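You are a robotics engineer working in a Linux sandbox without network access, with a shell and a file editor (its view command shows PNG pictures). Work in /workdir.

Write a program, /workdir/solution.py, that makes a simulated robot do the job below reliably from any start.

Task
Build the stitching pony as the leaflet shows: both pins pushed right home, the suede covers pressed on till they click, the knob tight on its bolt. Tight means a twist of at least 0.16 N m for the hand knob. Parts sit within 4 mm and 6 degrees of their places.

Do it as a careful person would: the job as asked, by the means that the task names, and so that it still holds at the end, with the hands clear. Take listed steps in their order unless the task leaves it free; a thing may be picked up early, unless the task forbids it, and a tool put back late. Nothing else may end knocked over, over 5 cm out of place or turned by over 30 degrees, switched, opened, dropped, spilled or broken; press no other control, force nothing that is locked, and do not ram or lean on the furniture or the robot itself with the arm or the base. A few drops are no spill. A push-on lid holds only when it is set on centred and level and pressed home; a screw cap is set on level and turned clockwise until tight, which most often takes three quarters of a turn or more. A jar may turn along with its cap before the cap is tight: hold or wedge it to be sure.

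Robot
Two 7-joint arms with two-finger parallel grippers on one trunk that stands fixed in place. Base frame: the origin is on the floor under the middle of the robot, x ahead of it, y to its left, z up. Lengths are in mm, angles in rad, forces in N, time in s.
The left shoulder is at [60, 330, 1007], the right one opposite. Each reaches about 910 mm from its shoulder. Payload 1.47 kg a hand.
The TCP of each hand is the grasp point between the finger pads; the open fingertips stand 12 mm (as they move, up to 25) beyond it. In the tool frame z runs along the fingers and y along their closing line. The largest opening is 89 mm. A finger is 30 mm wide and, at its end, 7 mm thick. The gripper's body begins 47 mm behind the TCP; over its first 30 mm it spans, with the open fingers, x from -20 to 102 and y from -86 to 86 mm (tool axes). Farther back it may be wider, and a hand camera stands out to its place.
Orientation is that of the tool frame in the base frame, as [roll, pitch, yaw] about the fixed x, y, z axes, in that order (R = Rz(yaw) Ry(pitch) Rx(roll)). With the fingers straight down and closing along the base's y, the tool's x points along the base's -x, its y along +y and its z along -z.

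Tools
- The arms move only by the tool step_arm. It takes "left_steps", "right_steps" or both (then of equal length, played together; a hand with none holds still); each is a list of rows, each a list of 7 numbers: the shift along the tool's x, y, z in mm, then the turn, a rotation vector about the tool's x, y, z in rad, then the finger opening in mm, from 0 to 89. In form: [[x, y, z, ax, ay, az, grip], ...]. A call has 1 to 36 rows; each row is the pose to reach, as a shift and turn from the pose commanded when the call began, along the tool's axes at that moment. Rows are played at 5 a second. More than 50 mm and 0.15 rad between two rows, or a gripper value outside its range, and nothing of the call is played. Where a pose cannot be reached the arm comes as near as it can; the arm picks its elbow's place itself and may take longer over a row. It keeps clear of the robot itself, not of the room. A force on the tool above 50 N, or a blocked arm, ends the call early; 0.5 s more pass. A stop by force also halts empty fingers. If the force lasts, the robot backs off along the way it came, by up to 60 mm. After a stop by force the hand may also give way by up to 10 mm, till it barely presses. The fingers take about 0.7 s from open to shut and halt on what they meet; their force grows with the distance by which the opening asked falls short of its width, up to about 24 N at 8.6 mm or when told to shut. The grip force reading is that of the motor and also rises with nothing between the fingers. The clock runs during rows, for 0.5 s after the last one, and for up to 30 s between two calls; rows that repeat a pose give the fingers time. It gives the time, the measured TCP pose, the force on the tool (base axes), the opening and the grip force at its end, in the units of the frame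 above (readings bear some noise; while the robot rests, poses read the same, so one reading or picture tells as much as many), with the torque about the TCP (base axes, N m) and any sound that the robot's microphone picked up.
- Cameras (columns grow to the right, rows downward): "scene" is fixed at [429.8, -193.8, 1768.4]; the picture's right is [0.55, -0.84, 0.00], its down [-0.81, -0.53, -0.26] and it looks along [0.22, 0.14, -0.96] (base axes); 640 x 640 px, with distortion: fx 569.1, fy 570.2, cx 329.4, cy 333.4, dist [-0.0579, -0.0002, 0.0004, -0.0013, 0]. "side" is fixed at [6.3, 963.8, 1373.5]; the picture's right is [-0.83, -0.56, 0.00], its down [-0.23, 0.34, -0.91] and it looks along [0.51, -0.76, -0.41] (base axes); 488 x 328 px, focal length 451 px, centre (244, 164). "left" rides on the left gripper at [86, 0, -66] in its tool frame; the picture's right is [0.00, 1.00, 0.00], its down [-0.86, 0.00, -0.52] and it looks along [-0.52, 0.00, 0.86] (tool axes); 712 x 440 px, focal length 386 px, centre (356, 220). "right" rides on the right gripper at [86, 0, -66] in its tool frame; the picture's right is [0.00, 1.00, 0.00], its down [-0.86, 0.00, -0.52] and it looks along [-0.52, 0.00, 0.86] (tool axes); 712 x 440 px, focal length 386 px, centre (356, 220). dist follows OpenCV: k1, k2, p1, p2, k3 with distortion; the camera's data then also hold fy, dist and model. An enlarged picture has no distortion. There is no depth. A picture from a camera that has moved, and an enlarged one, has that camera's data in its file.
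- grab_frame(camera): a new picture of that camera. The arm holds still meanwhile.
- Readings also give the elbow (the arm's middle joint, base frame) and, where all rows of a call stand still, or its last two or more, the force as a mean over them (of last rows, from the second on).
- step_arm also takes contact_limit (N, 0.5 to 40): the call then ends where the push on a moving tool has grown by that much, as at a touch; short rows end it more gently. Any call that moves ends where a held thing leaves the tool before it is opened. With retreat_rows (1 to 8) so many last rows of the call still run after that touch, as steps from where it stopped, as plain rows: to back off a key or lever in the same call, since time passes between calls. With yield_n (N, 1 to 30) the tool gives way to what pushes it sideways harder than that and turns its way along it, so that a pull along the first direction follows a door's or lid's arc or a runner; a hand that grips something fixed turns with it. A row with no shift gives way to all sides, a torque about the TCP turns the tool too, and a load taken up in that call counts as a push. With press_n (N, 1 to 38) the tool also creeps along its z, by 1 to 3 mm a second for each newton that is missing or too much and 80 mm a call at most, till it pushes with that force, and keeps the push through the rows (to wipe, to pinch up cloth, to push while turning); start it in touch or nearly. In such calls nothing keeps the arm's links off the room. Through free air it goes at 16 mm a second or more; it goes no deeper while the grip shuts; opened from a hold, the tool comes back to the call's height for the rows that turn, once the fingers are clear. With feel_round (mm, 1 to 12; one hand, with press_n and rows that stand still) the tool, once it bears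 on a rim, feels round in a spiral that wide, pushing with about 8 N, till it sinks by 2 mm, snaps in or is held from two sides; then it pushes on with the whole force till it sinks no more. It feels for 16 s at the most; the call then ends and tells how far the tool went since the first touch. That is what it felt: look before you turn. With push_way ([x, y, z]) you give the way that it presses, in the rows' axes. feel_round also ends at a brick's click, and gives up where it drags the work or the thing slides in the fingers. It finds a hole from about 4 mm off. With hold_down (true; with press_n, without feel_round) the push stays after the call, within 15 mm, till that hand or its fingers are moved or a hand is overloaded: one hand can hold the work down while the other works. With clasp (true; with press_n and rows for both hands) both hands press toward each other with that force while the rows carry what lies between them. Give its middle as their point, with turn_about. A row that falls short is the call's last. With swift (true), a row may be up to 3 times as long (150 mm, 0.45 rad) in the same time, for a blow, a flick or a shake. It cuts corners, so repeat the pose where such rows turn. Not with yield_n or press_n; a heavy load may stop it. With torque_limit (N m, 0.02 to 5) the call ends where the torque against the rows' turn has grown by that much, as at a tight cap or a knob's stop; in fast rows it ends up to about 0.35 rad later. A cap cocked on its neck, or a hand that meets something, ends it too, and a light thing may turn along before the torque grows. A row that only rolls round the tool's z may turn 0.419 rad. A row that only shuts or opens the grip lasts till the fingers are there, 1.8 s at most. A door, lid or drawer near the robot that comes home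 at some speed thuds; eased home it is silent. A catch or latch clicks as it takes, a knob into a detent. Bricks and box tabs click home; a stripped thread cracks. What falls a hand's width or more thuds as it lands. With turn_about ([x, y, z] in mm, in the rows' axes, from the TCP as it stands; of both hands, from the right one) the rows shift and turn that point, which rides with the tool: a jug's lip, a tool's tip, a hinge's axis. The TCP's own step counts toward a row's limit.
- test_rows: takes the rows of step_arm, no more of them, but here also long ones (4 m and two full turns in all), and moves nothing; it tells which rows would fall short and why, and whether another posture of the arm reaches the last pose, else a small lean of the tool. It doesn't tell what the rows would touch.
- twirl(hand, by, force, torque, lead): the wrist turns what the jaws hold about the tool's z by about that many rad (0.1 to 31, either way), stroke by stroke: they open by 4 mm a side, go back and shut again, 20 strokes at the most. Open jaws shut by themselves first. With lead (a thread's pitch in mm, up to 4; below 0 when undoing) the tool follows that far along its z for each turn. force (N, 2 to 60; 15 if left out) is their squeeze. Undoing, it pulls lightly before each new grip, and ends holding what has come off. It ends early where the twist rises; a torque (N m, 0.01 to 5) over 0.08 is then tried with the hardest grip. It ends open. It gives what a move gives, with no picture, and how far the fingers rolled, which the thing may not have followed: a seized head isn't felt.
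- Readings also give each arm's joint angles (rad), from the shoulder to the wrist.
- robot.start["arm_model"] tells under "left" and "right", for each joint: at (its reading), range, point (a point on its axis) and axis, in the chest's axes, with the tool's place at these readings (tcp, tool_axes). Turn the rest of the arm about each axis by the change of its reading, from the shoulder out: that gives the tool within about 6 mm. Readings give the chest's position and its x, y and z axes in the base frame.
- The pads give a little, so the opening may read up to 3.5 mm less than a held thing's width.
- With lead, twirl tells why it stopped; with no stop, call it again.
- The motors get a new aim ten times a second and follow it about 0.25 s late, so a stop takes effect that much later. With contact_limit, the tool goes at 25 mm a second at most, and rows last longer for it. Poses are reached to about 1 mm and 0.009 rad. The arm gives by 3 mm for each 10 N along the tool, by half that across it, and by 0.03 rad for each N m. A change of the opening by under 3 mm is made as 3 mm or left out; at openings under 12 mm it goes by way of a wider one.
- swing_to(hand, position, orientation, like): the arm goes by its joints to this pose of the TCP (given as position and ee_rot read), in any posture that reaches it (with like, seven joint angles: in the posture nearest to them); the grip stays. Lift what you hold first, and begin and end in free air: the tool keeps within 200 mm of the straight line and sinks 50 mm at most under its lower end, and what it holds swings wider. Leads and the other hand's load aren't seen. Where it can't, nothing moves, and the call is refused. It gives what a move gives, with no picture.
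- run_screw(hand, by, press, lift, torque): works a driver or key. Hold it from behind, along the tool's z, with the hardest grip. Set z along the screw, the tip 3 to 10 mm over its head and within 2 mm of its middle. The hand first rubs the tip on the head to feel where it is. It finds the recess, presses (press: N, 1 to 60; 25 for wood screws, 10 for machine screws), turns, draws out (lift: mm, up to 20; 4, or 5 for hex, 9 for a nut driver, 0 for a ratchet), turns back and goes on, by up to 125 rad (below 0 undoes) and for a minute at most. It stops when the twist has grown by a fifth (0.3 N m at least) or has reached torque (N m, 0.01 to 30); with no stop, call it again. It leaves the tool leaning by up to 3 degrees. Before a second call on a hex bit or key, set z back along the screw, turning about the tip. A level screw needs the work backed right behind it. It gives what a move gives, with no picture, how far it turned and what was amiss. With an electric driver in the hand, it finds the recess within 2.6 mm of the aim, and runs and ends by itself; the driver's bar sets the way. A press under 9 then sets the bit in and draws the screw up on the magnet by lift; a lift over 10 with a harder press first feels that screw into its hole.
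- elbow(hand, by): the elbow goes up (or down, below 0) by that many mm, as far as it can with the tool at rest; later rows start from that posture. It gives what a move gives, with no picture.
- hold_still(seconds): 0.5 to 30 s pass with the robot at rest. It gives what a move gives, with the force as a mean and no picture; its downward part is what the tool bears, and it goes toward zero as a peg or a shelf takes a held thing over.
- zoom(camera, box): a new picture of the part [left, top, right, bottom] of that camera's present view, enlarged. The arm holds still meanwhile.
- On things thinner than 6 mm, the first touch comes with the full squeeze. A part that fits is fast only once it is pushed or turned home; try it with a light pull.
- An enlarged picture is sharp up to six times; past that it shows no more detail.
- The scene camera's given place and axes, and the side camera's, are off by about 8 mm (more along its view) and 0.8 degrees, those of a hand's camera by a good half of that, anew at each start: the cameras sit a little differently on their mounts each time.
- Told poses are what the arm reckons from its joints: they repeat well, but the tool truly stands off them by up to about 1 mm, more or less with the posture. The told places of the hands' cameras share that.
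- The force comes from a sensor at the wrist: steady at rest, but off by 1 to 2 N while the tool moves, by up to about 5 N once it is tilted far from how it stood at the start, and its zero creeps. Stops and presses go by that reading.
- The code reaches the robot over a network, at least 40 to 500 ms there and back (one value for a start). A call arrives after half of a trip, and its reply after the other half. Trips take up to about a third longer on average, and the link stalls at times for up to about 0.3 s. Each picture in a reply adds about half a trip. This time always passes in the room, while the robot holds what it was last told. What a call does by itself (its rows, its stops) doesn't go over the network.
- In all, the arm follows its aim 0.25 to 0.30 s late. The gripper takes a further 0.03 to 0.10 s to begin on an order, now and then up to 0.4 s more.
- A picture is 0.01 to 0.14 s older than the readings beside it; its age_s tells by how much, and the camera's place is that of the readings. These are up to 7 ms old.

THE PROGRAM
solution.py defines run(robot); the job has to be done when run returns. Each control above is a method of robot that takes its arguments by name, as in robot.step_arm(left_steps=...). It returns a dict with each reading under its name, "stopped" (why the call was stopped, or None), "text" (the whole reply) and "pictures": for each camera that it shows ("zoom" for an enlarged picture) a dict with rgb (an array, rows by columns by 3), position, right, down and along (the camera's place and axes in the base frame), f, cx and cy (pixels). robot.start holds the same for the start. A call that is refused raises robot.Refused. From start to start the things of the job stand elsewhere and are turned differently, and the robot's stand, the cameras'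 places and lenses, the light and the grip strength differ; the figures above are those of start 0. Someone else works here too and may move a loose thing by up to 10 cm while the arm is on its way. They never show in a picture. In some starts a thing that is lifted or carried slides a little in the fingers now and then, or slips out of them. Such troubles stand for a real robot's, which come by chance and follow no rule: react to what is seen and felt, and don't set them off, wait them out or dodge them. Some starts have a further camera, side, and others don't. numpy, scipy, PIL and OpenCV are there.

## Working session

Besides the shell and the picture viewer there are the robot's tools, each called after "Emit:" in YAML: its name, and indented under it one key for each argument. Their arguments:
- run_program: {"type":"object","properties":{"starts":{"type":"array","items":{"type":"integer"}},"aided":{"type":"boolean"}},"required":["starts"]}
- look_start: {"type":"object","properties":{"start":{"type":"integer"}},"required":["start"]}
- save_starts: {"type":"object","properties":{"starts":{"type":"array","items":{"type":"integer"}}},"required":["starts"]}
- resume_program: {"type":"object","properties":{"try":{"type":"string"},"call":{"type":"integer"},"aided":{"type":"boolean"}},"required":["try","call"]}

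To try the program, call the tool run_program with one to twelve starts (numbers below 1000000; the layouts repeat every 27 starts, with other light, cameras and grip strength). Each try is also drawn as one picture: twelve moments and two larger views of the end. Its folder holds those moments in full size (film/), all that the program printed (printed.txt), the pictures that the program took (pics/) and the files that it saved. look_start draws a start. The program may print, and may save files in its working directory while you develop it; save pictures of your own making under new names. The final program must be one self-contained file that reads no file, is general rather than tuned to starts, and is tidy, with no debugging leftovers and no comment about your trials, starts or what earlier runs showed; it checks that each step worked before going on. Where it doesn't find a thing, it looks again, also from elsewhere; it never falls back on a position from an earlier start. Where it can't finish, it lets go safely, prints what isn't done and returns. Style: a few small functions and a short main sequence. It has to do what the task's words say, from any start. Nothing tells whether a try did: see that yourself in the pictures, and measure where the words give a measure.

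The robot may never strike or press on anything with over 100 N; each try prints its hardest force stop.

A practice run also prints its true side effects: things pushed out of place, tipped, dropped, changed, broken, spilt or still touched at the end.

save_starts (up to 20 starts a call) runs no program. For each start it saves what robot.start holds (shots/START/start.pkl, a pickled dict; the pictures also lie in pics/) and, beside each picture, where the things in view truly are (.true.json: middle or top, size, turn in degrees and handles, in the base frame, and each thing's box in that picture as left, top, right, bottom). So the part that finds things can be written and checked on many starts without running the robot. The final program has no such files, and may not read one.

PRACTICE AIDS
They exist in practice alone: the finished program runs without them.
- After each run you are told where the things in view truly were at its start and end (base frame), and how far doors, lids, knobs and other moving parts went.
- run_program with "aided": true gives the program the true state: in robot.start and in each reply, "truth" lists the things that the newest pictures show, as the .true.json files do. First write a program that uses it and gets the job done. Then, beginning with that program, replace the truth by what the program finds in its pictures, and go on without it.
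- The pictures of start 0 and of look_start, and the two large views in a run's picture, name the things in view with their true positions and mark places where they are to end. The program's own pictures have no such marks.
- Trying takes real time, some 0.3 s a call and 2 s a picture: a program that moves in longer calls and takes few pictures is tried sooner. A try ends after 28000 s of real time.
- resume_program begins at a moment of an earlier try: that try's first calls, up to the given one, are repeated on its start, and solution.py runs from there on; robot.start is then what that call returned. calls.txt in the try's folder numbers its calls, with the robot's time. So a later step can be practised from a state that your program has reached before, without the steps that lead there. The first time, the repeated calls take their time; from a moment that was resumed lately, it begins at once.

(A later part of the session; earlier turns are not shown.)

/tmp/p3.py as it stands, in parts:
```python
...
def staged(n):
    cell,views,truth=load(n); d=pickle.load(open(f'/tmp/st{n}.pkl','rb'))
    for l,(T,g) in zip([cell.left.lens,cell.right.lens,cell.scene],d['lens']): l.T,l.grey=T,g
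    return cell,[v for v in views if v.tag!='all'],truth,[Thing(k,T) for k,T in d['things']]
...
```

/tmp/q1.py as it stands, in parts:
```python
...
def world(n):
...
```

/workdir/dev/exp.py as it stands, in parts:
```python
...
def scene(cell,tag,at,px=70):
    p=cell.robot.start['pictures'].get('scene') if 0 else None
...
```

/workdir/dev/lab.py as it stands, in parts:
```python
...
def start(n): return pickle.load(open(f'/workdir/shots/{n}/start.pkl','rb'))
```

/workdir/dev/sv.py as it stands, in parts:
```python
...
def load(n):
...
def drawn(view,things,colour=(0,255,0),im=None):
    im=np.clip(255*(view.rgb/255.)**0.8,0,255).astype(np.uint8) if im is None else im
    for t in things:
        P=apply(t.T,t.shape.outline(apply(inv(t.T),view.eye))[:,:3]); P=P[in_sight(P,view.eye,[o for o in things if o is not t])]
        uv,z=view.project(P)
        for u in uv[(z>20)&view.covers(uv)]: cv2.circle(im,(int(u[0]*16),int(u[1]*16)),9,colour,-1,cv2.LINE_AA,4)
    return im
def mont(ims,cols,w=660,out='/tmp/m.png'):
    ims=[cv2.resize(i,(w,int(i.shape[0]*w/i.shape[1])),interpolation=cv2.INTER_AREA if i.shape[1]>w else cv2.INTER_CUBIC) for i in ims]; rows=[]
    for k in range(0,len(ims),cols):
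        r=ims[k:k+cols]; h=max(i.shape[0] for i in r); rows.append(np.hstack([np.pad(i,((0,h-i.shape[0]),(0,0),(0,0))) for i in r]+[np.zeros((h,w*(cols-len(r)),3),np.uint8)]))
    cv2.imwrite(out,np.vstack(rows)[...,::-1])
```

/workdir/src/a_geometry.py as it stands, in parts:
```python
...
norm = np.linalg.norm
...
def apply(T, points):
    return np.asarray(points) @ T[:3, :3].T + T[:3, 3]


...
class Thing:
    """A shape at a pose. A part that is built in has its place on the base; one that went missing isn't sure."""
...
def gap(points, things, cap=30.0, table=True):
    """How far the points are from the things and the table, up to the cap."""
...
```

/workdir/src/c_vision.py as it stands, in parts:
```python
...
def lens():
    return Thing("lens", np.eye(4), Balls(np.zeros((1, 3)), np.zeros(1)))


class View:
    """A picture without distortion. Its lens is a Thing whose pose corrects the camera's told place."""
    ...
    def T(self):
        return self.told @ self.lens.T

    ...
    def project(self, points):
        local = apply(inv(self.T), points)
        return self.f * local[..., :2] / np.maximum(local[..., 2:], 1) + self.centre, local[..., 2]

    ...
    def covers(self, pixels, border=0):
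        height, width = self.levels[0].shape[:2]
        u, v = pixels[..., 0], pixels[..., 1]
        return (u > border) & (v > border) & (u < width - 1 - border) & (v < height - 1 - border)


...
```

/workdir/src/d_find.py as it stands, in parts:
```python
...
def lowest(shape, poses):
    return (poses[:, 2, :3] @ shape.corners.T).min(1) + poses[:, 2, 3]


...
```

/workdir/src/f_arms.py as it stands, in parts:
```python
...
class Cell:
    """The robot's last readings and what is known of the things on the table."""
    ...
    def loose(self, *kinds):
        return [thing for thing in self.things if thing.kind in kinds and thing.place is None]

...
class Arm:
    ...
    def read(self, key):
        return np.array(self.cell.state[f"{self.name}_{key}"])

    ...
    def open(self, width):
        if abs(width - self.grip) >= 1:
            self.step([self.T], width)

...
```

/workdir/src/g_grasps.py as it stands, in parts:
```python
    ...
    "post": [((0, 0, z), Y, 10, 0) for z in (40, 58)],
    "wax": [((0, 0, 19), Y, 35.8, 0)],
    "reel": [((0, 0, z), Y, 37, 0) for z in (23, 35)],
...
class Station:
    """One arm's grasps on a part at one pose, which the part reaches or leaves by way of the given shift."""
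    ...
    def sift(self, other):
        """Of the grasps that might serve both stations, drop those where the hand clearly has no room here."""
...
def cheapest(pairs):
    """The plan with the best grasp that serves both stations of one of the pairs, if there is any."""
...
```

```bash
cd /workdir; cat src/i_seats.py dev/exp.py dev/fake.py dev/sv.py dev/build.py dev/lab.py dev/truth.py /tmp/q1.py
```

```text
# ---------------------------------------------------------------- where the parts go

# On the base: the place, the way in, how deep that is, the part that receives it and the one to hold against the push.
FITS = {
    "spacer": (shift(0, 0, 18), -Z, 40, "base", None),
    "jaw": (shift(-23.3, 0, 26), -Z, 48, "base", None),
    "pin": (frame(X, Y, (-43.6, 12, 43)), X, 74, "base", "base"),
    "cover": (shift(-9.3, 0, 196), -Z, 20, "jaw", None),
    "bolt": (frame(X, Y, (-31.3, 0, 126)), X, 85.5, "jaw", "base"),
    "washer": (frame(X, Y, (36.9, 0, 126)), -X, 20.1, "bolt", "bolt"),
    "knob": (frame(X, Y, (46.5, 0, 126)), -X, 7.7, "bolt", "bolt"),
    "wax": (shift(100, 0, 6), -Z, 12, "base", None),
    "post": (shift(-100, 0, 6), -Z, 12, "base", None),
    "reel": (shift(-100, 0, 18), -Z, 58, "post", None)}
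STANDOFF = 14

# Which of its own directions may point up when a part is set down for a new grasp, if not just z.
STANDS = {"spacer": (Z, -Z, X, Y), "cover": (Z, -Z, X), "pin": (X, Z), "bolt": (X, Z), "knob": (Z, -Z), "post": (Z, X)}


class Seat:
    """A place for a part, on a carrier or else on the table. The host is the part that receives it."""

    def __init__(self, cell, kind, place, carrier=None, way=-Z, depth=0, host=None, steady=None, price=0):
        self.kind, self.place, self.carrier, self.way, self.depth = kind, place, carrier, way, depth
        self.host, self.steady, self.price = host or carrier, steady, price
        self.arms = cell.arms if not steady else [cell.left if self.axis[1] < 0 else cell.right]

    @property
    def axis(self):
        return self.carrier.T[:3, :3] @ self.way if self.carrier else self.way

    @property
    def T(self):
        T = self.carrier.T @ self.place if self.carrier else self.place
        if self.host is self.carrier:
            return T
        return shift(apply(self.host.T @ inv(self.carrier.T @ self.host.place), self.mouth(T)) - self.mouth(T)) @ T

    def mouth(self, T):
        """Where the part first meets its host on the way to this pose."""
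        return T[:3, 3] + self.axis * ((SHAPES[self.kind].corners @ T[:3, :3].T @ self.axis).max() - self.depth)

    def station(self, arm, thing, choice=None):
        station = Station(arm, thing, self.T, -(self.depth + STANDOFF) * self.axis, choice)
        if self.kind == "knob" and self.steady:
            off_axis = norm(np.cross(station.tools[..., :3, 3] - self.T[:3, 3], self.axis), axis=-1)
            station.prices[(off_axis > 1) | (station.tools[..., :3, 2] @ self.axis < 0.999)] = np.inf
        return station


def open_seats(cell, kind):
    """The places on the pony where a part of this kind is still missing."""
    place, way, depth, host, steady = FITS[kind]
    seats = []
    for S in spins(PARTS.count(kind)):
        if not any(np.allclose(thing.place, S @ place) for thing in cell.built(kind)):
            hosts = sorted(cell.built(host), key=lambda thing: norm((thing.place - S @ place)[:3, 3]))
            seats.append(Seat(cell, kind, S @ place, cell.base, apply(S, way), depth, hosts[0], steady and cell.built(steady)[0]))
    return seats


def base_seats(cell):
    """Free places between the boards where the base lies across the robot, with the post's end to the left."""
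    (front, middle), (post,), seats = table_front(cell), cell.loose("post"), []
    near = max(front + 75, 530)
    for x, y, yaw in itertools.product(near + np.arange(-20, 130, 10), np.arange(-30, 31, 10), (0, -0.15, 0.15)):
        T = shift(x, middle + y, TABLE) @ turn((yaw - np.pi / 2) * Z)
        room = gap(apply(T, cell.base.shape.spread(6)), cell.known(cell.base), 20, False).min()
        if room > 3:
            price = abs(x - near) / 25 + abs(y) / 30 + 8 * abs(yaw) + 20 / room + max(70 - abs(x - post.middle[0]), 0) / 20
            seats.append(Seat(cell, "base", T, price=price))
    return sorted(seats, key=lambda seat: seat.price)[:3]


def standing(shape, up):
    """The pose in which the shape rests at the origin on the side opposite to up."""
    planes, weight = ConvexHull(shape.corners).equations, shape.skin.mean(0)
    down = planes[(planes[:, :3] @ up / -(planes[:, :3] @ weight + planes[:, 3])).argmin(), :3]
    T = inv(frame(-down, X + Y + Z, shape.middle))
    return shift(0, 0, -lowest(shape, T[None])[0]) @ T


def free_spots(cell, thing):
    """Points on the table or on a board, in different regions, each with the radius of the free room round it."""
    front, middle = table_front(cell)
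    origin, free = np.array([front, middle - 500]), np.pad(np.ones((240, 498), np.uint8), 1)
    for other in cell.known(thing):
        for k, hull in enumerate(other.shape.hulls):
            outline = cv2.convexHull(((apply(other.T, hull.points)[:, :2] - origin)[:, ::-1] / 2).astype(np.int32))
            cv2.drawContours(free, [outline], 0, 0, 1 if other.kind in BOARDS and k == 0 else cv2.FILLED)
    room = 2 * cv2.distanceTransform(free, cv2.DIST_L2, 5).ravel()
    points = origin + 2 * np.indices(free.shape).reshape(2, -1).T
    anchors = [(540, middle + y) for y in (-330, -180, 180, 330)] + [(660, middle + y) for y in (-130, 0, 130)]
    for k in {(np.minimum(room, 65) - norm(points - anchor, axis=1) / 4).argmax() for anchor in anchors}:
        on_board = gap(np.r_[points[k], TABLE + 4], boards(cell), table=False) < 0
        yield np.r_[points[k], TABLE + 9 * on_board], room[k]


def stages(cell, thing):
    """Seats where a part can wait for a new grasp."""
    seats, spots = [], list(free_spots(cell, thing))
    for up in STANDS.get(thing.kind, (Z,)):
        T = standing(thing.shape, up)
        radius = norm(apply(T, thing.shape.corners)[:, :2], axis=1).max()
        tippy = apply(T, thing.shape.corners)[:, 2].max() / radius / 2
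        seats += [Seat(cell, thing.kind, shift(spot) @ S @ T, price=tippy + 60 / room)
                  for spot, room in spots if room > radius + 6 for S in spins(12)]
    if thing.kind == "jaw":
        (board,) = cell.loose("jaw board")
        holders = [Seat(cell, "jaw", shift(x, 85, 9) @ S, board, depth=28) for x in (-70, 20) for S in spins(2)]
        seats += [seat for seat in holders if gap(apply(seat.T, thing.shape.skin), cell.known(thing, board), table=False).min() > 4]
    return seats


def plan_via_stage(cell, thing, starts, ends):
    """A plan that sets the part down so that a second grasp can serve one of the end stations, or at least is likelier to."""
    options = []
    for seat in stages(cell, thing):
        offers = {arm: seat.station(arm, thing).prices.min(0) + grasps(thing.kind)[2] for arm in cell.arms}
        options.append((seat, offers, seat.price + cell.random.random()))

    def outlook(option):
        _, offers, price = option
        there, on = (min([(offers[s.arm] + s.prices.min(0)).min() for s in stations], default=0) for stations in (starts, ends))
        return price + there + min(on, 12 + sum(min(offer.min(), 5) for offer in offers.values()))

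    fallback = None
    for _ in range(min(len(options), 12)):
        options.sort(key=outlook)
        seat = options.pop(0)[0]
        stations = {arm: seat.station(arm, thing) for arm in cell.arms}
        if plan := cheapest([(start, stations[start.arm]) for start in starts]):
            if not ends or cheapest([(stations[end.arm], end) for end in ends]):
                return plan, seat
            fallback = fallback or (plan, seat)
    if not fallback:
        raise Trouble(f"no hand can get at the {thing.kind}")
    return fallback


def way_out(thing, seats):
    """The shift that frees a part: back along its way in if it is part way into a seat, else upward."""
    for seat in seats:
        offset = apply(seat.T, thing.shape.middle) - thing.middle
        if norm(np.cross(offset, seat.axis)) < 4 and -3 < offset @ seat.axis < seat.depth:
            return -(seat.depth + STANDOFF - offset @ seat.axis) * seat.axis
    return 60 * Z


def plan_move(cell, thing, seats):
    """A plan that takes the part to the first of the seats that one grasp can serve, else to a stage, and that seat."""
    starts = {arm: Station(arm, thing, thing.T, way_out(thing, seats)) for arm in cell.arms}
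    ends = [[seat.station(arm, thing) for arm in seat.arms] for seat in seats]
    for seat, stations in zip(seats, ends):
        if plan := cheapest([(starts[end.arm], end) for end in stations]):
            return plan, seat
    return plan_via_stage(cell, thing, list(starts.values()), ends[0])


def burden(cell, thing):
    """A loose part that lies on this one, if there is any."""
    rising = carry([shift(0, 0, z) @ thing.T for z in (6, 12, 20, 30)], thing.shape.skin)
    for other in cell.loose(*RESTS):
        if other is not thing and other.sure and gap(rising, [other], table=False).min() < min(gap(apply(thing.T, thing.shape.skin), [other], table=False).min() - 1, -2):
            return other


def next_part(cell, kind):
    """The loose part of this kind to take next, and the open seats in the order that leaves its twin the nearer one."""
    def rank(thing):
        return not thing.sure, bool(burden(cell, thing)), thing.T[2, 2] > 0.995, -thing.T[2, 0]

    thing, *twins = sorted(cell.loose(kind), key=rank)
    sign, point = (-1, twins[0].middle) if twins and twins[0].sure else (1, thing.middle)
    return thing, sorted(open_seats(cell, kind), key=lambda seat: sign * norm(seat.T[:3, 3] - point))
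exec(open('/workdir/dev/truth.py').read())
import pickle,os,time,json
np.set_printoptions(precision=1,suppress=True,linewidth=170)
SHOTS=[]; N=[0]
_call=Cell.call
def call(self,c,**k):
    N[0]+=1
    r=_call(self,c,**k)
    for n,p in r['pictures'].items(): SHOTS.append(dict(p,tag=str(N[0]),cam=k.get('camera')))
    return r
Cell.call=call
def say(arm,tag,r=None,ref=None):
    s=arm.cell.state; e='' if ref is None else f" off {(arm.T[:3,3]-ref[:3,3])} {np.degrees(norm(rotvec(inv(ref)@arm.T))):.1f}deg"
    extra='' if r is None else ' | '.join(l for l in r['text'].split('\n') if not l.startswith(('left_','right_','clock','chest','right joints','left joints')))
    extra=extra.split('; the commanded')[0].replace('the force on the tool changed by as much as was asked','CONTACT')
    print(f"[{N[0]} t{s['clock']:.0f}] {tag}{e} F{arm.read('force')} M{np.round(arm.read('moment')*1000)} w{float(arm.read('width'))} {extra}")
def keep(cell,tag):
    pickle.dump(dict(n=N[0],things=[(t.kind,t.T) for t in cell.things],arms=[(a.lens.T,a.grip,cell.things.index(a.load) if a.load else None,a.hold) for a in cell.arms],model=cell.state['arm_model']),open(f'/workdir/dev/ck/{tag}.pkl','wb'))
    print('checkpoint',tag,N[0],os.path.basename(os.getcwd()))
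def restore(robot,tag):
    d=pickle.load(open(f'/workdir/dev/ck/{tag}.pkl','rb')); robot.start.setdefault('arm_model',d['model']); cell=Cell(robot); N[0]=d['n']
    cell.things=[Thing(k,T) for k,T in d['things']]
    for a,(L,g,i,h) in zip(cell.arms,d['arms']): a.lens.T,a.grip,a.load,a.hold=L,g,(None if i is None else cell.things[i]),h
    return cell
def draw(view,things,name):
    im=np.clip(255*(view.rgb/255.)**0.7,0,255).astype(np.uint8)
    for t in things:
        uv,z=view.project(apply(t.T,t.shape.outline(apply(inv(t.T),view.eye))[:,:3]))
        for u in uv[(z>20)&view.covers(uv)]: cv2.circle(im,(int(u[0]*16),int(u[1]*16)),10,(0,255,0),-1,cv2.LINE_AA,4)
    cv2.imwrite(name+'.png',im[...,::-1])
def rest(cell,*ts): return [t for t in cell.things if t not in ts]
def show(t): return f"{t.kind} {t.middle} rot {np.degrees(rotvec(t.T))}"
def calibrate(cell):
    base=cell.all('base')[0]
    for arm in cell.arms:
        s=1 if arm.name=='left' else -1
        vs=[arm.look(base.middle,260,d) for d in((0,0,1),(-.7,0,1),(-.1,.7*s,1),(-.4,-.5*s,1))]
        fit({base:LEVEL,arm.lens:MOUNT},vs,(8,5,3,2,1.2,1.2),rest(cell,base))
        print(arm.name,show(base),arm.lens.T[:3,3],np.degrees(rotvec(arm.lens.T)),agreement(base,vs)); arm.park()
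def refine(arm,thing,dirs=((0,0,1),(-.7,0,1)),trust_=LOOSE,d=200):
    vs=[arm.look(thing.middle,d,k) for k in dirs]; fit({thing:trust_},vs,(4,3,2,1.2,1.2),rest(arm.cell,thing)); print('  refine',show(thing),round(agreement(thing,vs,arm.cell.things),2)); return vs
def pick(arm,thing,tool,width,way):
    hover=tool@shift(0,0,-HOVER); arm.open(opening(width)); arm.go(hover,tool,shift(way)@tool,but=[thing])
    before=thing.T; v=arm.picture(); fit({thing:trust(0.02,1.0)},[v],(3,2,1.2),rest(arm.cell,thing)); tool=thing.T@inv(before)@tool
    draw(v,[thing],f'pick_{thing.kind}_{N[0]}')
    arm.line(tool@shift(0,0,-15)); r=arm.line(tool,contact_limit=8)
    r=arm.step([arm.T],0); say(arm,'shut',r,tool)
    arm.carry(thing); up=shift(way)@arm.T; r=arm.line(up,pace=12)
def inhand(arm,fixed=(),views=(),t=trust(0.08,3)):
    thing=arm.load; v=arm.picture(); before=thing.at(thing.T)
    fit({thing:t,**{f:trust(0.01,1) for f in fixed}},[v,*views],(10,7,5,3,2,1.2,1.2),rest(arm.cell,thing,*fixed)); arm.carry(thing)
    print('  in hand moved',thing.middle-before.middle,np.degrees(rotvec(thing.T@inv(before.T))),round(agreement(thing,[v,*views],arm.cell.things),2)); draw(v,[thing,*fixed],f'hand_{thing.kind}_{N[0]}')
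def plan(cell,thing,goal,way,lift=60*Z,arms=None):
    t=time.time()
    r=cheapest([(Station(a,thing,thing.T,lift),Station(a,thing,goal,way)) for a in arms or cell.arms])
    price,(a,b),w,tool,end=r
    print('plan',thing.kind,a.arm.name,round(price,1),w,'pick z',tool[:3,2].round(2).tolist(),'put z',end[:3,2].round(2).tolist(),round(time.time()-t,1),'s')
    return a.arm,w,tool,end
def release(arm,w):
    arm.open(opening(w)); arm.carry(None); arm.reserve(); r=arm.line(arm.T@shift(0,0,-HOVER))
def scene(cell,tag,at,px=70):
    p=cell.robot.start['pictures'].get('scene') if 0 else None
SEAT={'spacer':shift(0,0,18),'jaw':shift(-23.3,0,26),'pin':frame(X,Y,(-43.6,12,43)),'cover':shift(-9.3,0,196),'bolt':frame(X,Y,(-31.3,0,126)),'washer':frame(X,Y,(34.1,0,126)),'knob':frame(X,Y,(37,0,126)),'post':shift(-100,0,7),'wax':shift(100,0,8),'reel':shift(-100,0,18)}

def nearest(goal,thing,end,arm): return min((goal@S for S in SYMMETRIES[thing.kind]),key=lambda T:norm(rotvec(inv(T)@end@arm.hold)))
def rel(base,t,goal): 
    g=min((goal@S for S in SYMMETRIES[t.kind]),key=lambda T:norm(rotvec(inv(T)@t.T))); return f"seat err {(t.T[:3,3]-g[:3,3])@base.T[:3,:3]} {np.degrees(rotvec(t.T@inv(g))@base.T[:3,:3])}"
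PROBES=np.vstack([np.zeros(3),ring(1.2,0,5)])
def insert(arm,goal,axis,depth,force,tol=2.5):
    end=goal@inv(arm.hold); back=depth+4
    for o in apply(frame(axis,X),PROBES):
        arm.line(shift(o-back*axis)@end); r=arm.line(shift(o+2*axis)@end,pace=4,contact_limit=force); short=(end[:3,3]-arm.T[:3,3])@axis
        say(arm,f'probe short {short:.1f} {str(r["stopped"])[30:60]}',None,end)
        if short<tol: return True
        back=short+3; arm.line(shift(-3*axis)@arm.T)
    assert False
def hold(arm,base):
    st=Station(arm,base,base.T,0*Z); price,_,w,tool,_=cheapest([(st,st)]); print('hold',price,w,tool[:3,2])
    arm.open(opening(w)); arm.go(tool@shift(0,0,-HOVER),tool,but=[base]); arm.line(tool,contact_limit=8); r=arm.step([arm.T],0); say(arm,'holding',r,tool); return w
def poke(arm,point,axis,width=0):
    pts=fingers(width).corners; best=(np.inf,)
    for z in [axis]+list(apply(frame(axis,X),np.r_[ring(.35,1,8),ring(.7,1,8)])):
        for S in spins(12):
            T=frame(z,X)@S; P=apply(T,pts); lead=P@axis; T=shift(point-P[lead>lead.max()-.4].mean(0))@T
            if gap(apply(shift(-6*axis)@T,hand_points(width,8)),arm.obstacles()).min()<4.5 or arm.chain.strain(T)==np.inf: continue
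            p=arm.posture([shift(-40*axis)@T,T],arm.obstacles())[0]+3*(1-unit(z)@axis)-T[2,0]*.5
            if p<best[0]: best=(p,T)
    T=best[1]; print('poke',best[0],T[:3,2]); arm.open(width); arm.go(shift(-40*axis)@T,T); arm.line(shift(-12*axis)@T); return T
"""python3 dev/fake.py START : dry-run solution.py on a kinematic stand-in"""
import sys,os,pickle,numpy as np,time
G={}
class Refused(Exception): pass
class Fake:
    Refused=Refused
    def __init__(s,n,G):
        s.G=G; s.start=pickle.load(open(f'/workdir/shots/{n}/start.pkl','rb')); s.s={k:v for k,v in s.start.items() if k not in('pictures',)}
        s.ch={h:G['Chain'](s.s['arm_model'][h],s.s['chest position']) for h in('left','right')}; s.n=0
    def T(s,h): return s.G['pose'](s.G['Rotation'].from_euler('xyz',s.s[h+'_ee_rot']).as_matrix(),s.s[h+'_position'])
    def put(s,h,T,like):
        Q=s.ch[h].inverse(T)
        if len(Q):
            q=Q[np.abs(Q-like).max(1).argmin()]; s.s[h+'_joint angles']=q.tolist()
        else: print('FAKE: out of reach',h,T[:3,3].round())
        s.s[h+'_position']=T[:3,3].tolist(); s.s[h+'_ee_rot']=s.G['Rotation'].from_matrix(T[:3,:3]).as_euler('xyz').tolist()
    def reply(s,**k): s.n+=1; return dict(s.s,stopped=None,text='',pictures=k)
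    def step_arm(s,**k):
        for h in s.ch:
            if h+'_steps' in k:
                rows=np.array(k[h+'_steps']); assert len(rows)<=36; T0=s.T(h); last=np.eye(4)
                for r in rows:
                    D=s.G['shift'](r[:3])@s.G['turn'](r[3:6]); E=s.G['inv'](last)@D; w=s.G['rotvec'](E); last=D
                    assert np.linalg.norm(E[:3,3])<=50 and (np.linalg.norm(w)<=.15 or np.linalg.norm(w[:2])<1e-3),r
                    s.put(h,T0@D,np.array(s.s[h+'_joint angles']))
                s.s[h+'_width']=max(r[6],s.G.get('FAKE_WIDTH',[20])[0]) if r[6]==0 else r[6]; s.s['clock']+=.5+.2*len(rows)
        return s.reply()
    def swing_to(s,hand,position,orientation,like):
        s.put(hand,s.G['pose'](s.G['Rotation'].from_euler('xyz',orientation).as_matrix(),position),np.array(like)); s.s['clock']+=2; return s.reply()
    def pic(s,camera):
        if camera=='scene': return dict(s.start['pictures']['scene'])
        C=s.T(camera)@s.G['CAMERA']
        return dict(rgb=np.full((440,712,3),99,np.uint8),f=386.,cx=356,cy=220,position=C[:3,3],right=C[:3,0],down=C[:3,1],along=C[:3,2])
    def grab_frame(s,camera): return s.reply(**{camera:s.pic(camera)})
    def zoom(s,camera,box): return s.reply(zoom=s.pic(camera))
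    def __getattr__(s,n): return lambda **k: s.reply()
if __name__=='__main__':
    os.makedirs('/tmp/fake',exist_ok=True); os.chdir('/tmp/fake')
    src=open('/workdir/solution.py').read().replace("open(f'/workdir/dev/ck/{tag}.pkl','wb')","open(f'/tmp/fake/{tag}.pkl','wb')")
    src=src.replace('assert ','_=')
    src=src.replace('cell=Cell(robot); N[0]','cell=Cell(robot); [robot.put(a.name,a.chain.forward(a.chain.rest)[0],a.chain.rest) for a in cell.arms]; cell.state.update(robot.s); N[0]')
    exec(compile(src,'/workdir/solution.py','exec'),G); r=Fake(int(sys.argv[1]),G); t=time.time(); G['run'](r); print('calls',r.n,'cpu',round(time.time()-t))
exec(open('/workdir/dev/lab.py').read()); exec(open('/workdir/dev/truth.py').read())
import glob,types
SURVEYS={int(f.split('start')[1].split('/')[0]):f for f in sorted(glob.glob('/workdir/runs/*/survey.pkl'))}
def load(n):
    d=pickle.load(open(SURVEYS[n],'rb')); cell=Cell(types.SimpleNamespace(start=d['start'])); cell.scene=lens(); views=[]
    for x in d['data']:
        if x['tag']=='full': continue
        cell.state.update(x['state'])
        if x['cam']=='scene': v=View(x['pic'],cell.scene,cell.left.body()+cell.right.body())
        else:
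            arm=getattr(cell,x['cam']); v=View(x['pic'],arm.lens,arm.body()[2:]+arm.other.body()); v.marks=[Thing("pads", arm.T, Shape(pads(float(arm.read("width")))))]
        v.cam,v.tag,v.rgb=x['cam'],x['tag'],x['pic']['rgb']; views.append(v)
    return cell,views,d['truth']
def drawn(view,things,colour=(0,255,0),im=None):
    im=np.clip(255*(view.rgb/255.)**0.8,0,255).astype(np.uint8) if im is None else im
    for t in things:
        P=apply(t.T,t.shape.outline(apply(inv(t.T),view.eye))[:,:3]); P=P[in_sight(P,view.eye,[o for o in things if o is not t])]
        uv,z=view.project(P)
        for u in uv[(z>20)&view.covers(uv)]: cv2.circle(im,(int(u[0]*16),int(u[1]*16)),9,colour,-1,cv2.LINE_AA,4)
    return im
def mont(ims,cols,w=660,out='/tmp/m.png'):
    ims=[cv2.resize(i,(w,int(i.shape[0]*w/i.shape[1])),interpolation=cv2.INTER_AREA if i.shape[1]>w else cv2.INTER_CUBIC) for i in ims]; rows=[]
    for k in range(0,len(ims),cols):
        r=ims[k:k+cols]; h=max(i.shape[0] for i in r); rows.append(np.hstack([np.pad(i,((0,h-i.shape[0]),(0,0),(0,0))) for i in r]+[np.zeros((h,w*(cols-len(r)),3),np.uint8)]))
    cv2.imwrite(out,np.vstack(rows)[...,::-1])
import glob,sys
def source(extra=(),main=True):
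    fs=sorted(glob.glob('/workdir/src/*.py'))
    if not main: fs=[f for f in fs if 'z_main' not in f]
    return ''.join(open(f).read() for f in fs)+''.join('\n\n'+open(f).read() for f in extra)
if __name__=='__main__':
    open('/workdir/solution.py','w').write(source(sys.argv[1:]))
import sys,pickle,time,json; sys.path.insert(0,'/workdir/dev')
import build
exec(compile(build.source(main=False),'solution','exec'))
np.set_printoptions(precision=2,suppress=True,linewidth=170)
def start(n): return pickle.load(open(f'/workdir/shots/{n}/start.pkl','rb'))
NAMES={'pony base':'base','spacer block':'spacer','pony jaw':'jaw','red headed pin':'pin','carriage bolt':'bolt','wide washer':'washer','reel post':'post','waxed thread reel':'reel','round wax cake':'wax','suede jaw cover':'cover','hand knob':'knob','pony jaw board':'jaw board','jaw board':'jaw board','pony parts board':'parts board'}
def from_truth(ts):
    out=[]
    for t in ts:
        k=NAMES.get(t['name'])
        if not k: continue
        sh=SHAPES[k]; c=np.array(t['centre']); R=turn(rad(t['yaw'])*Z)
        if t['tilt']>45:
            if k in('pin','bolt'): R=frame(X,Z)
            elif k=='washer': R=frame(Y,Z)
            elif k=='cover': R=frame(np.cross(Z,across(t['yaw'])) if 0 else X,Z)
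        if 'board' in k: out.append(Thing(k,shift(c[0],c[1],740)@R)); continue
        out.append(Thing(k,shift(c)@R@shift(-sh.middle)))
    return out
import sys; a=sys.argv[1:]; __name__='x'; exec(open('/tmp/p3.py').read())
def world(n):
    st=start(n); cell=Cell(types.SimpleNamespace(start=st))
    for arm in cell.arms:
        T=arm.chain.forward(arm.chain.rest)[0]; cell.state.update({arm.name+'_joint angles':arm.chain.rest,arm.name+'_position':T[:3,3],arm.name+'_ee_rot':Rotation.from_matrix(T[:3,:3]).as_euler('xyz')})
    cell.things=[Thing(k,T) for k,T in pickle.load(open(f'/tmp/fd{n}.pkl','rb'))]; cell.base=cell.things[0]
    cell.things.append(Thing("wall", shift(0, table_front(cell)[1] - 660, 0)))
    tr=pickle.load(open(SURVEYS[n],'rb'))['truth']
    for t in cell.loose('pin','bolt'): t.sure=min(norm(t.middle-x['centre']) for x in tr if NAMES.get(x['name'])==t.kind)<12
    return cell
def show(kind,plan,seat,t):
    ang=lambda T:f'{np.degrees(np.arccos(-T[2,2])):.0f}'
    return f"{kind}:{plan.arm.name[0]}{plan.price:.1f}/{ang(plan.start)}>{ang(plan.end)}"+('' if seat.carrier is cell.base else f'[STAGE {seat.T[:2,3].round()} up{seat.T[2,:3].round(0)}]' if kind!='base' else f'@{seat.T[:2,3].round()}')+f'({time.time()-t:.0f}s)'
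for n in map(int,a):
    cell=world(n); o=[str(n)]
    try:
        t=time.time(); seats=base_seats(cell)
        for k in range(3):
            plan,seat=plan_move(cell,cell.base,seats); o.append(show('base',plan,seat,t)); cell.base.T=plan.end@inv(plan.start)@cell.base.T
            if seat in seats: break
        cell.base.place=np.eye(4)
        for kind in ('spacer','jaw','jaw','pin','pin','cover','cover','bolt','washer','knob','wax','post','reel'):
            for k in range(4):
                t=time.time(); thing,seats=next_part(cell,kind)
                if not thing.sure: o.append(kind+' unsure'); seat=seats[0]; break
                if b:=burden(cell,thing): o.append('BURDEN '+b.kind)
                plan,seat=plan_move(cell,thing,seats); o.append(show(kind,plan,seat,t)); thing.T=plan.end@inv(plan.start)@thing.T
                if seat in seats: break
            else: o.append('FAILED'); seat=seats[0]
            thing.place=seat.place; thing.T=cell.base.T@seat.place; thing.sure=True
    except Trouble as e: o.append(f'TROUBLE {e}')
    print(' '.join(o),flush=True)
```

```bash
cd /workdir; cat /tmp/p3.py; cat /tmp/p1.py; ls /tmp/*.py /tmp/fd*.pkl; ls runs | tail -20
```

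```text
exec(open('/workdir/dev/sv.py').read())
def staged(n):
    cell,views,truth=load(n); d=pickle.load(open(f'/tmp/st{n}.pkl','rb'))
    for l,(T,g) in zip([cell.left.lens,cell.right.lens,cell.scene],d['lens']): l.T,l.grey=T,g
    return cell,[v for v in views if v.tag!='all'],truth,[Thing(k,T) for k,T in d['things']]
ORDER=['jaw','jaw','spacer','cover','cover','knob','wax','reel','post','washer','pin','pin','bolt']
if __name__=='__main__':
  ims=[]
  for n in map(int,sys.argv[1:]):
    cell,views,truth,known=staged(n); t=time.time(); o=f'{n}'
    pts=np.vstack([apply(b.T,b.shape.corners) for b in known[:3]]); area=np.c_[pts.min(0)-(40,30,0),pts.max(0)+(140,30,0)][:2]
    for k in ORDER:
        th,a=find(k,views,area,known,cell.random); known.append(th)
        e=min([norm(th.middle-x['centre']) for x in truth if NAMES.get(x['name'])==k]+[999])
        o+=f' {k} {a:.2f} {e:.0f}'+('!!' if e>5 else '')
    print(o,round(time.time()-t,1),flush=True)
    pickle.dump([(x.kind,x.T) for x in known],open(f'/tmp/fd{n}.pkl','wb'))
exec(open('/workdir/dev/sv.py').read())
ims=[]
AREA=((350,950),(-700,700))
for n in map(int,sys.argv[1:]):
    cell,views,truth=load(n); A=[v for v in views if v.tag=='all']; set_grey(A); known=[]; t=time.time()
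    tr={x.kind:x for x in from_truth(truth)}; o=f'{n}'
    for k in('board','board','base'):
        known.append(find(k,A,AREA,known,cell.random,searches=1)[0])
    for c in('left','right'): set_grey([v for v in views if v.cam==c])
    t1=time.time()
    L=[cell.left.lens,cell.right.lens,cell.scene]
    fit({**{k:LEVEL for k in known},**{l:MOUNT for l in L}},views,(25,18,12,8,5,3))
    t2=time.time()
    base,a=best_fit(lookalikes(known[2]),views,LEVEL,(3,2),[]); o+=f' base {a:.2f}'
    out=[base]
    bs=known[:2]
    for k in('parts board','jaw board'):
        th,a=find(k,views[::2],AREA,out,cell.random,[Thing(k,b.T@S) for b in bs for S in spins(4)]); bs=[b for b in bs if norm(b.middle-th.middle)>100]; out.append(th); o+=f' {th.kind} {a:.2f}'
    t3=time.time()
    fit({**{k:LEVEL for k in out},**{l:MOUNT for l in L}},views,(3,2,1.2,1.2))
    t4=time.time()
    for th in out: o+=f' | {confirmed(th,views,out).mean():.2f} '+(f'{norm(th.middle-tr[th.kind].middle):.1f} {np.degrees(norm(rotvec(inv(th.T)@tr[th.kind].T))):.1f}' if th.kind in tr else '')
    lf,a=find('leaflet',views,((650,1150),(-450,450)),out,cell.random); o+=f' leaflet {a:.2f} {lf.middle}'
    t5=time.time()
    print(o,np.diff([t,t1,t2,t3,t4,t5]).round(1)); ims.append(drawn(A[0],out+[lf]))
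    pickle.dump(dict(things=[(x.kind,x.T) for x in out+[lf]],lens=[(l.T,l.grey) for l in L]),open(f'/tmp/st{n}.pkl','wb'))
mont(ims,4,480)
/tmp/dbg.py
/tmp/e1.py
/tmp/e2.py
/tmp/e3.py
/tmp/e4.py
/tmp/e5.py
/tmp/e6.py
/tmp/e7.py
/tmp/e8.py
/tmp/e9.py
/tmp/fd10.pkl
/tmp/fd11.pkl
/tmp/fd12.pkl
/tmp/fd13.pkl
/tmp/fd14.pkl
/tmp/fd15.pkl
/tmp/fd16.pkl
/tmp/fd18.pkl
/tmp/fd6.pkl
/tmp/fd7.pkl
/tmp/fd8.pkl
/tmp/fd9.pkl
/tmp/k.py
/tmp/m1.py
/tmp/m2.py
/tmp/m3.py
/tmp/m4.py
/tmp/m5.py
/tmp/m6.py
/tmp/m7.py
/tmp/p1.py
/tmp/p2.py
/tmp/p3.py
/tmp/p4.py
/tmp/q1.py
/tmp/q2.py
/tmp/s1.py
/tmp/t.py
/tmp/t1.py
/tmp/t2.py
/tmp/t3.py
/tmp/v1.py
024_start0
024_start1
024_start4
024_start5
025_start0
025_start1
025_start4
025_start5
026_start10
026_start11
026_start12
026_start13
026_start14
026_start15
026_start16
026_start18
026_start6
026_start7
026_start8
026_start9
```

View /workdir/start0/pics/000_scene.png

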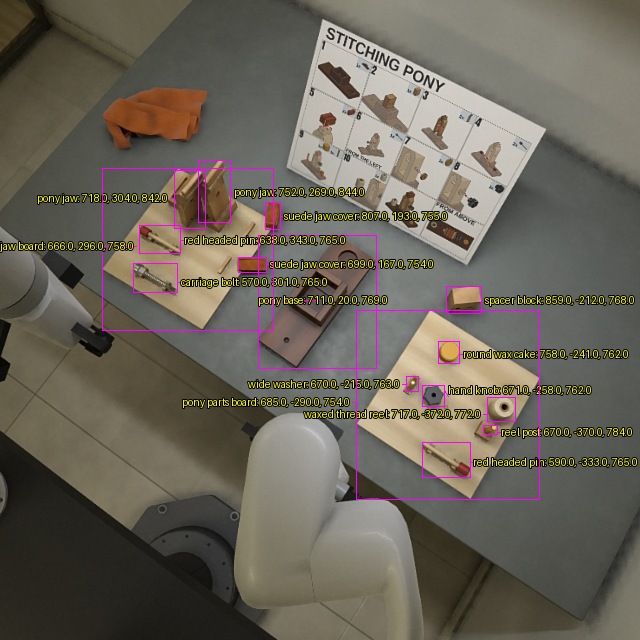

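```bash
cd /workdir; cp /tmp/p1.py /tmp/p3.py /tmp/q1.py dev/; python3 - <<'E'
import re
s=open('dev/sv.py').read()
s=s.replace("cell=Cell(types.SimpleNamespace(start=d['start'])); cell.scene=lens(); views=[]","cell=Cell(types.SimpleNamespace(start=dict(d['start'],pictures=start(n)['pictures']))); views=[]")
s=s.replace("View(x['pic'],cell.scene,","View(x['pic'],cell.scene.lens,")
open('dev/sv.py','w').write(s)
for f in ('/tmp/p1.py','/tmp/p3.py'):
    s=open(f).read().replace("cell.scene]","cell.scene.lens]"); open(f,'w').write(s)
E
export OMP_NUM_THREADS=1 OPENBLAS_NUM_THREADS=1
(python3 /tmp/q1.py 6 7 8 9 10 11 > /tmp/q1a.txt 2>&1 &) ; python3 /tmp/q1.py 12 13 14 15 16 18 > /tmp/q1b.txt 2>&1; sleep 20; cat /tmp/q1a.txt /tmp/q1b.txt
```

```text
6 base:r1.9/15>15@[ 560. -159.](2s) spacer:r3.4/30>30(2s) jaw:r3.3/47>45(2s) jaw:l2.3/45>45(1s) pin:l7.3/11>50(1s) pin:r6.0/5>50(1s) cover:l5.4/1>90(1s) cover:l6.8/28>60(0s) bolt:l7.0/15>15(4s) washer:r8.5/3>70(2s) knob:r3.8/3>90(2s) wax:r4.7/45>45[STAGE [ 671. -149.] up[0. 0. 1.]](10s) wax:r5.0/0>0[STAGE [ 671. -255.] up[0. 0. 1.]](9s) wax:r4.7/0>0[STAGE [671. -45.] up[0. 0. 1.]](10s) wax:l4.6/45>45[STAGE [ 671. -149.] up[0. 0. 1.]](10s) FAILED post:r3.0/60>60(2s) reel:r2.9/15>15(3s)
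7 base:r1.8/0>0@[510. -50.](1s) spacer:l3.1/15>15(1s) jaw:r3.3/28>60(1s) jaw:l2.7/30>30(1s) pin:r5.6/6>50(1s) pin:l6.8/10>23[STAGE [687. -46.] up[ 1.  0. -0.]](4s) pin:l8.0/13>50(0s) cover:l6.8/11>90(1s) cover:r4.4/21>15(1s) TROUBLE no hand can get at the bolt
8 base:l1.8/0>0@[510. -43.](1s) spacer:r2.6/0>0(1s) jaw:l6.7/70>15(0s) jaw:l2.4/45>45(1s) pin:r6.7/4>50(1s) pin unsure cover:l4.5/10>30[STAGE [657. -31.] up[1. 0. 0.]](2s) cover:r5.9/0>90(1s) cover:l4.4/14>15(1s) bolt:l6.8/16>15(1s) washer:r8.2/3>70(1s) knob:r3.5/3>90(1s) wax:r4.2/0>0[STAGE [660. -43.] up[0. 0. 1.]](12s) wax:r5.2/0>0[STAGE [660. -43.] up[0. 0. 1.]](12s) wax:r5.1/0>0[STAGE [660. -43.] up[0. 0. 1.]](12s) wax:r5.1/0>0[STAGE [660. -43.] up[0. 0. 1.]](13s) FAILED post:r2.9/15>15(1s) reel:r2.8/15>15(2s)
9 base:r1.9/0>0@[ 520. -112.](1s) spacer:r2.7/0>0(1s) jaw:r2.4/52>60(1s) jaw:l2.4/46>45(1s) pin:l5.0/30>31(1s) pin:r6.0/6>50(1s) cover:r5.4/0>90(1s) cover:l6.0/30>60(0s) bolt:l6.8/16>15(1s) TROUBLE no hand can get at the washer
10 base:r1.8/15>15@[639. -25.](1s) spacer:r3.2/30>30(1s) jaw:r2.5/31>60(1s) jaw:l3.5/60>60(1s) pin:r6.1/1>50(1s) pin:l5.4/4>50(1s) cover:l5.5/3>90(1s) cover:l7.4/11>15[STAGE [757. 101.] up[1. 0. 0.]](2s) cover:l5.3/45>45(1s) bolt:l6.6/17>15(1s) TROUBLE no hand can get at the washer
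11 base:r1.9/15>15@[511. -97.](1s) spacer:r3.0/15>15(1s) jaw:l5.2/2>90(1s) jaw:r2.8/60>60(1s) pin:l8.2/55>41[STAGE [656. -70.] up[ 1.  0. -0.]](4s) pin:r5.9/6>50(1s) pin:l8.0/13>50(0s) cover:l9.1/7>105(0s) cover:l6.5/16>90(1s) bolt:l6.8/16>15(1s) washer:r9.0/9>90(1s) knob:r3.5/3>90(1s) wax:r3.2/1>0[STAGE [660. -97.] up[0. 0. 1.]](13s) wax:r5.2/0>0[STAGE [660. -97.] up[0. 0. 1.]](11s) wax:r5.2/0>0[STAGE [660. -97.] up[0. 0. 1.]](11s) wax:r5.2/0>0[STAGE [660. -97.] up[0. 0. 1.]](10s) FAILED post:r3.1/14>15(1s) reel:r2.7/15>15(2s)
12 base:r1.9/0>0@[ 550. -138.](2s) spacer:r2.6/0>0(2s) jaw:r2.9/34>45(2s) jaw:l2.3/60>60(1s) pin:l6.1/21>52(2s) pin:r6.5/15>50(1s) cover:l7.1/30>30[STAGE [657. -57.] up[1. 0. 0.]](2s) cover:r5.7/0>90(1s) cover:l5.5/2>90(1s) TROUBLE no hand can get at the bolt
13 base:r1.8/0>0@[510.  -2.](1s) spacer:l3.3/30>30(1s) jaw:l3.9/2>90[STAGE [670. 270.] up[ 0. -0.  1.]](2s) jaw:l2.6/30>30(1s) jaw:l2.9/45>45(1s) pin:l5.0/31>31(1s) pin:r6.3/12>50(1s) cover:l5.5/1>90(1s) cover:l7.7/14>105(0s) bolt:l6.8/17>15(1s) washer:r7.7/3>70(2s) knob:r4.9/4>90(2s) wax:r2.9/29>30[STAGE [661.  -2.] up[0. 0. 1.]](16s) wax:l3.1/30>30[STAGE [661.  -2.] up[0. 0. 1.]](17s) wax:l2.8/30>30[STAGE [661.  -2.] up[0. 0. 1.]](16s) wax:l2.8/30>30[STAGE [661.  -2.] up[0. 0. 1.]](17s) FAILED post:r2.7/15>15(2s) reel:r3.1/16>15(3s)
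14 base:r1.8/0>0@[ 556. -113.](1s) spacer:r3.4/37>45(1s) TROUBLE no hand can get at the jaw
15 base:r1.9/0>0@[510.  14.](1s) spacer:r2.6/0>0(1s) jaw:l4.0/58>30(0s) jaw:l2.9/14>15(0s) pin:r6.5/4>50(1s) pin unsure cover:l7.4/2>0[STAGE [664.   2.] up[1. 0. 0.]](2s) cover:l6.0/0>90(1s) cover:l6.8/8>15[STAGE [632. 121.] up[1. 0. 0.]](2s) cover:l5.3/0>90(1s) bolt:l6.8/17>15(1s) washer:r7.7/4>70(2s) knob:r4.8/2>90(1s) wax:r3.0/30>30[STAGE [661.  14.] up[0. 0. 1.]](16s) wax:l2.9/30>30[STAGE [661.  14.] up[0. 0. 1.]](15s) wax:l3.7/15>15[STAGE [661.  14.] up[0. 0. 1.]](17s) wax:l2.9/30>30[STAGE [661.  14.] up[0. 0. 1.]](16s) FAILED post:l2.7/60>60(1s) reel:r2.8/15>15(2s)
16 base:l1.8/0>0@[555.  49.](1s) spacer:r3.3/30>30(1s) jaw:r2.9/45>45(1s) jaw:l2.3/45>45(1s) pin:r5.9/10>50(1s) pin:l5.8/11>50(1s) cover:l9.0/11>105(1s) cover:l3.9/1>0(1s) bolt unsure washer:r7.4/3>70(1s) knob:r3.5/3>90(1s) wax:r3.1/1>0[STAGE [666. -55.] up[0. 0. 1.]](10s) wax:r2.6/15>15[STAGE [666. -55.] up[0. 0. 1.]](15s) wax:l3.8/30>30[STAGE [666. 153.] up[0. 0. 1.]](9s) wax:l8.3/60>60(4s) post:r2.8/60>60(1s) reel:r2.8/45>45(1s)
18 base:r1.9/15>15@[ 561. -150.](1s) spacer:r2.9/1>0(1s) jaw:l5.1/15>105(0s) jaw:l3.6/22>60(1s) pin:r5.9/4>50(1s) pin:l5.3/30>31(1s) cover:l5.3/31>30[STAGE [667. -34.] up[1. 0. 0.]](2s) cover:r5.6/0>90(1s) cover:l5.6/1>90(0s) bolt:l6.6/16>61(1s) washer:r9.4/8>70(1s) knob:r3.6/4>90(1s) wax:r4.1/1>0[STAGE [670. -46.] up[0. 0. 1.]](9s) wax:r4.0/0>0[STAGE [ 670. -256.] up[0. 0. 1.]](10s) wax:r3.5/0>0[STAGE [ 670. -256.] up[0. 0. 1.]](9s) wax:r3.4/0>0[STAGE [ 670. -256.] up[0. 0. 1.]](9s) FAILED post:r3.1/15>15(1s) reel:r2.7/16>15(2s)
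```

```bash
cd /workdir; sed -i 's/"wax": \[((0, 0, 19), Y, 35.8, 0)\]/"wax": [((0, 0, 19), Y, 35.8, 0), ((0, 0, 21.5), Y, 35.8, 0.5)]/' src/g_grasps.py
cat > /tmp/q2.py <<'E'
import sys; A=sys.argv[1:]; sys.argv=sys.argv[:1]; exec(open('/tmp/q1.py').read())
n,kind=int(A[0]),A[1]
cell=world(n)
tr=pickle.load(open(SURVEYS[n],'rb'))['truth']
for x in tr:
    if NAMES.get(x['name'])==kind: print({k:x[k] for k in ('centre','yaw','tilt','size') if k in x})
for t in cell.loose(kind):
    print(kind,t.middle,t.T[:3,:3].round(2).tolist(),'low',lowest(t.shape,t.T[None]))
    for o in cell.things:
        if o is not t:
            g=gap(apply(t.T,t.shape.skin),[o],40,False).min()
            if g<40: print('  near',o.kind,round(g,1),o.middle)
    for arm in cell.arms:
        st=Station(arm,t,t.T,60*Z); a=np.isfinite(st.prices).sum(); st.sift(st); b=np.isfinite(st.prices).sum(); p=cheapest([(st,st)])
        print(arm.name,a,b,np.isfinite(st.prices).sum(),p and (round(p.price,1),p.width,p.start[:3,2]))
E
export OMP_NUM_THREADS=1 OPENBLAS_NUM_THREADS=1
for a in "9 washer" "10 washer" "7 bolt" "12 bolt" "14 jaw"; do echo == $a; python3 /tmp/q2.py $a; done
```

```text
== 9 washer
{'centre': [588.0, -305.0, 763.0], 'yaw': 179.0, 'tilt': 90, 'size': [27.0, 27.0, 6.0]}
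washer [ 587.65 -305.05  762.57] [[0.52, 0.86, 0.02], [-0.03, -0.01, 1.0], [0.86, -0.52, 0.02]] low [748.81]
  near parts board 0 [ 601.6  -381.05  753.35]
  near knob 28 [ 593.9  -354.16  762.37]
left 1576 264 160 (np.float64(9.2), np.float64(5.6), array([ 0.86, -0.01, -0.52]))
right 12014 3938 3638 None
== 10 washer
{'centre': [670.0, -215.0, 763.0], 'yaw': -180.0, 'tilt': 90, 'size': [27.0, 27.0, 6.0]}
washer [ 670.05 -214.41  761.47] [[-0.45, -0.89, 0.0], [-0.04, 0.02, -1.0], [0.89, -0.45, -0.04]] low [747.68]
  near parts board 0 [ 685.35 -289.84  753.34]
left 2606 532 482 (np.float64(5.8), np.float64(5.6), array([ 0.83,  0.03, -0.55]))
right 9390 3080 2802 (np.float64(5.2), np.float64(5.6), array([ 0.11,  0.04, -0.99]))
== 7 bolt
{'centre': [474.0, 167.0, 755.0], 'yaw': -155.0, 'tilt': 97, 'size': [22.0, 22.0, 96.0]}
bolt [477.55 167.32 750.08] [[-0.16, -0.06, 0.99], [-0.44, -0.89, -0.12], [0.89, -0.45, 0.11]] low [733.86]
  near jaw board -3 [584.38 239.91 757.36]
  near jaw -1 [434.95 209.92 753.69]
  near cover -7 [514.94 155.32 761.15]
left 3680 0 0 None
right 2438 0 0 None
== 12 bolt
{'centre': [540.0, 149.0, 765.0], 'yaw': 135.0, 'tilt': 90, 'size': [22.0, 22.0, 96.0]}
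bolt [537.84 149.2  759.  ] [[-0.79, -0.61, 0.05], [0.04, -0.13, -0.99], [0.61, -0.78, 0.12]] low [742.33]
  near jaw board -4 [635.07 141.44 757.33]
  near jaw 11 [634.48 167.33 768.39]
left 4466 60 0 None
right 2592 52 0 None
== 14 jaw
{'centre': [661.0, 246.0, 763.0], 'yaw': -32.0, 'tilt': 87, 'size': [30.0, 50.0, 190.0]}
{'centre': [723.0, 167.0, 844.0], 'yaw': -91.0, 'tilt': 0, 'size': [30.0, 50.0, 190.0]}
jaw [723.85 168.13 845.09] [[-0.02, 1.0, -0.0], [-1.0, -0.02, -0.01], [-0.01, 0.0, 1.0]] low [750.]
  near jaw board 0 [640.08 196.71 757.67]
  near jaw 11 [660.82 246.75 763.78]
left 1074 1000 999 (np.float64(2.1), np.int64(50), array([-0.01, -0.49, -0.87]))
right 378 356 356 (np.float64(2.7), np.int64(16), array([ 0.87, -0.02, -0.5 ]))
jaw [660.82 246.75 763.78] [[0.0, -1.0, 0.02], [-0.12, -0.02, -0.99], [0.99, 0.0, -0.12]] low [742.58]
  near jaw board -4 [640.08 196.71 757.67]
  near jaw 11 [723.85 168.13 845.09]
  near pin -2 [663.05 292.57 757.49]
left 946 28 0 None
right 103 0 0 None
```

```bash
cd /workdir; cat > /tmp/v2.py <<'E'
import sys; A=sys.argv[1:]; __name__='x'; exec(open('/tmp/p3.py').read())
n,kind,idx=int(A[0]),A[1],int(A[2])
cell,views,truth,known=staged(n)
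things=[Thing(k,T) for k,T in pickle.load(open(f'/tmp/fd{n}.pkl','rb'))]
t=[x for x in things if x.kind==kind][idx]
ims=[]
for v in views:
    uv,z=v.project(t.middle)
    if z>0 and v.covers(uv,20):
        r=int(max(1.3*t.shape.radius,60)*v.f/z); im=drawn(v,[x for x in things if norm(x.middle-t.middle)<200 and 'board' not in x.kind]); im=np.pad(im,((r,r),(r,r),(0,0))); u,w=uv.astype(int); ims.append(im[w:w+2*r,u:u+2*r])
mont(ims[:6],3,500)
E
python3 /tmp/v2.py 14 jaw 1
```

```text
(no output)
```

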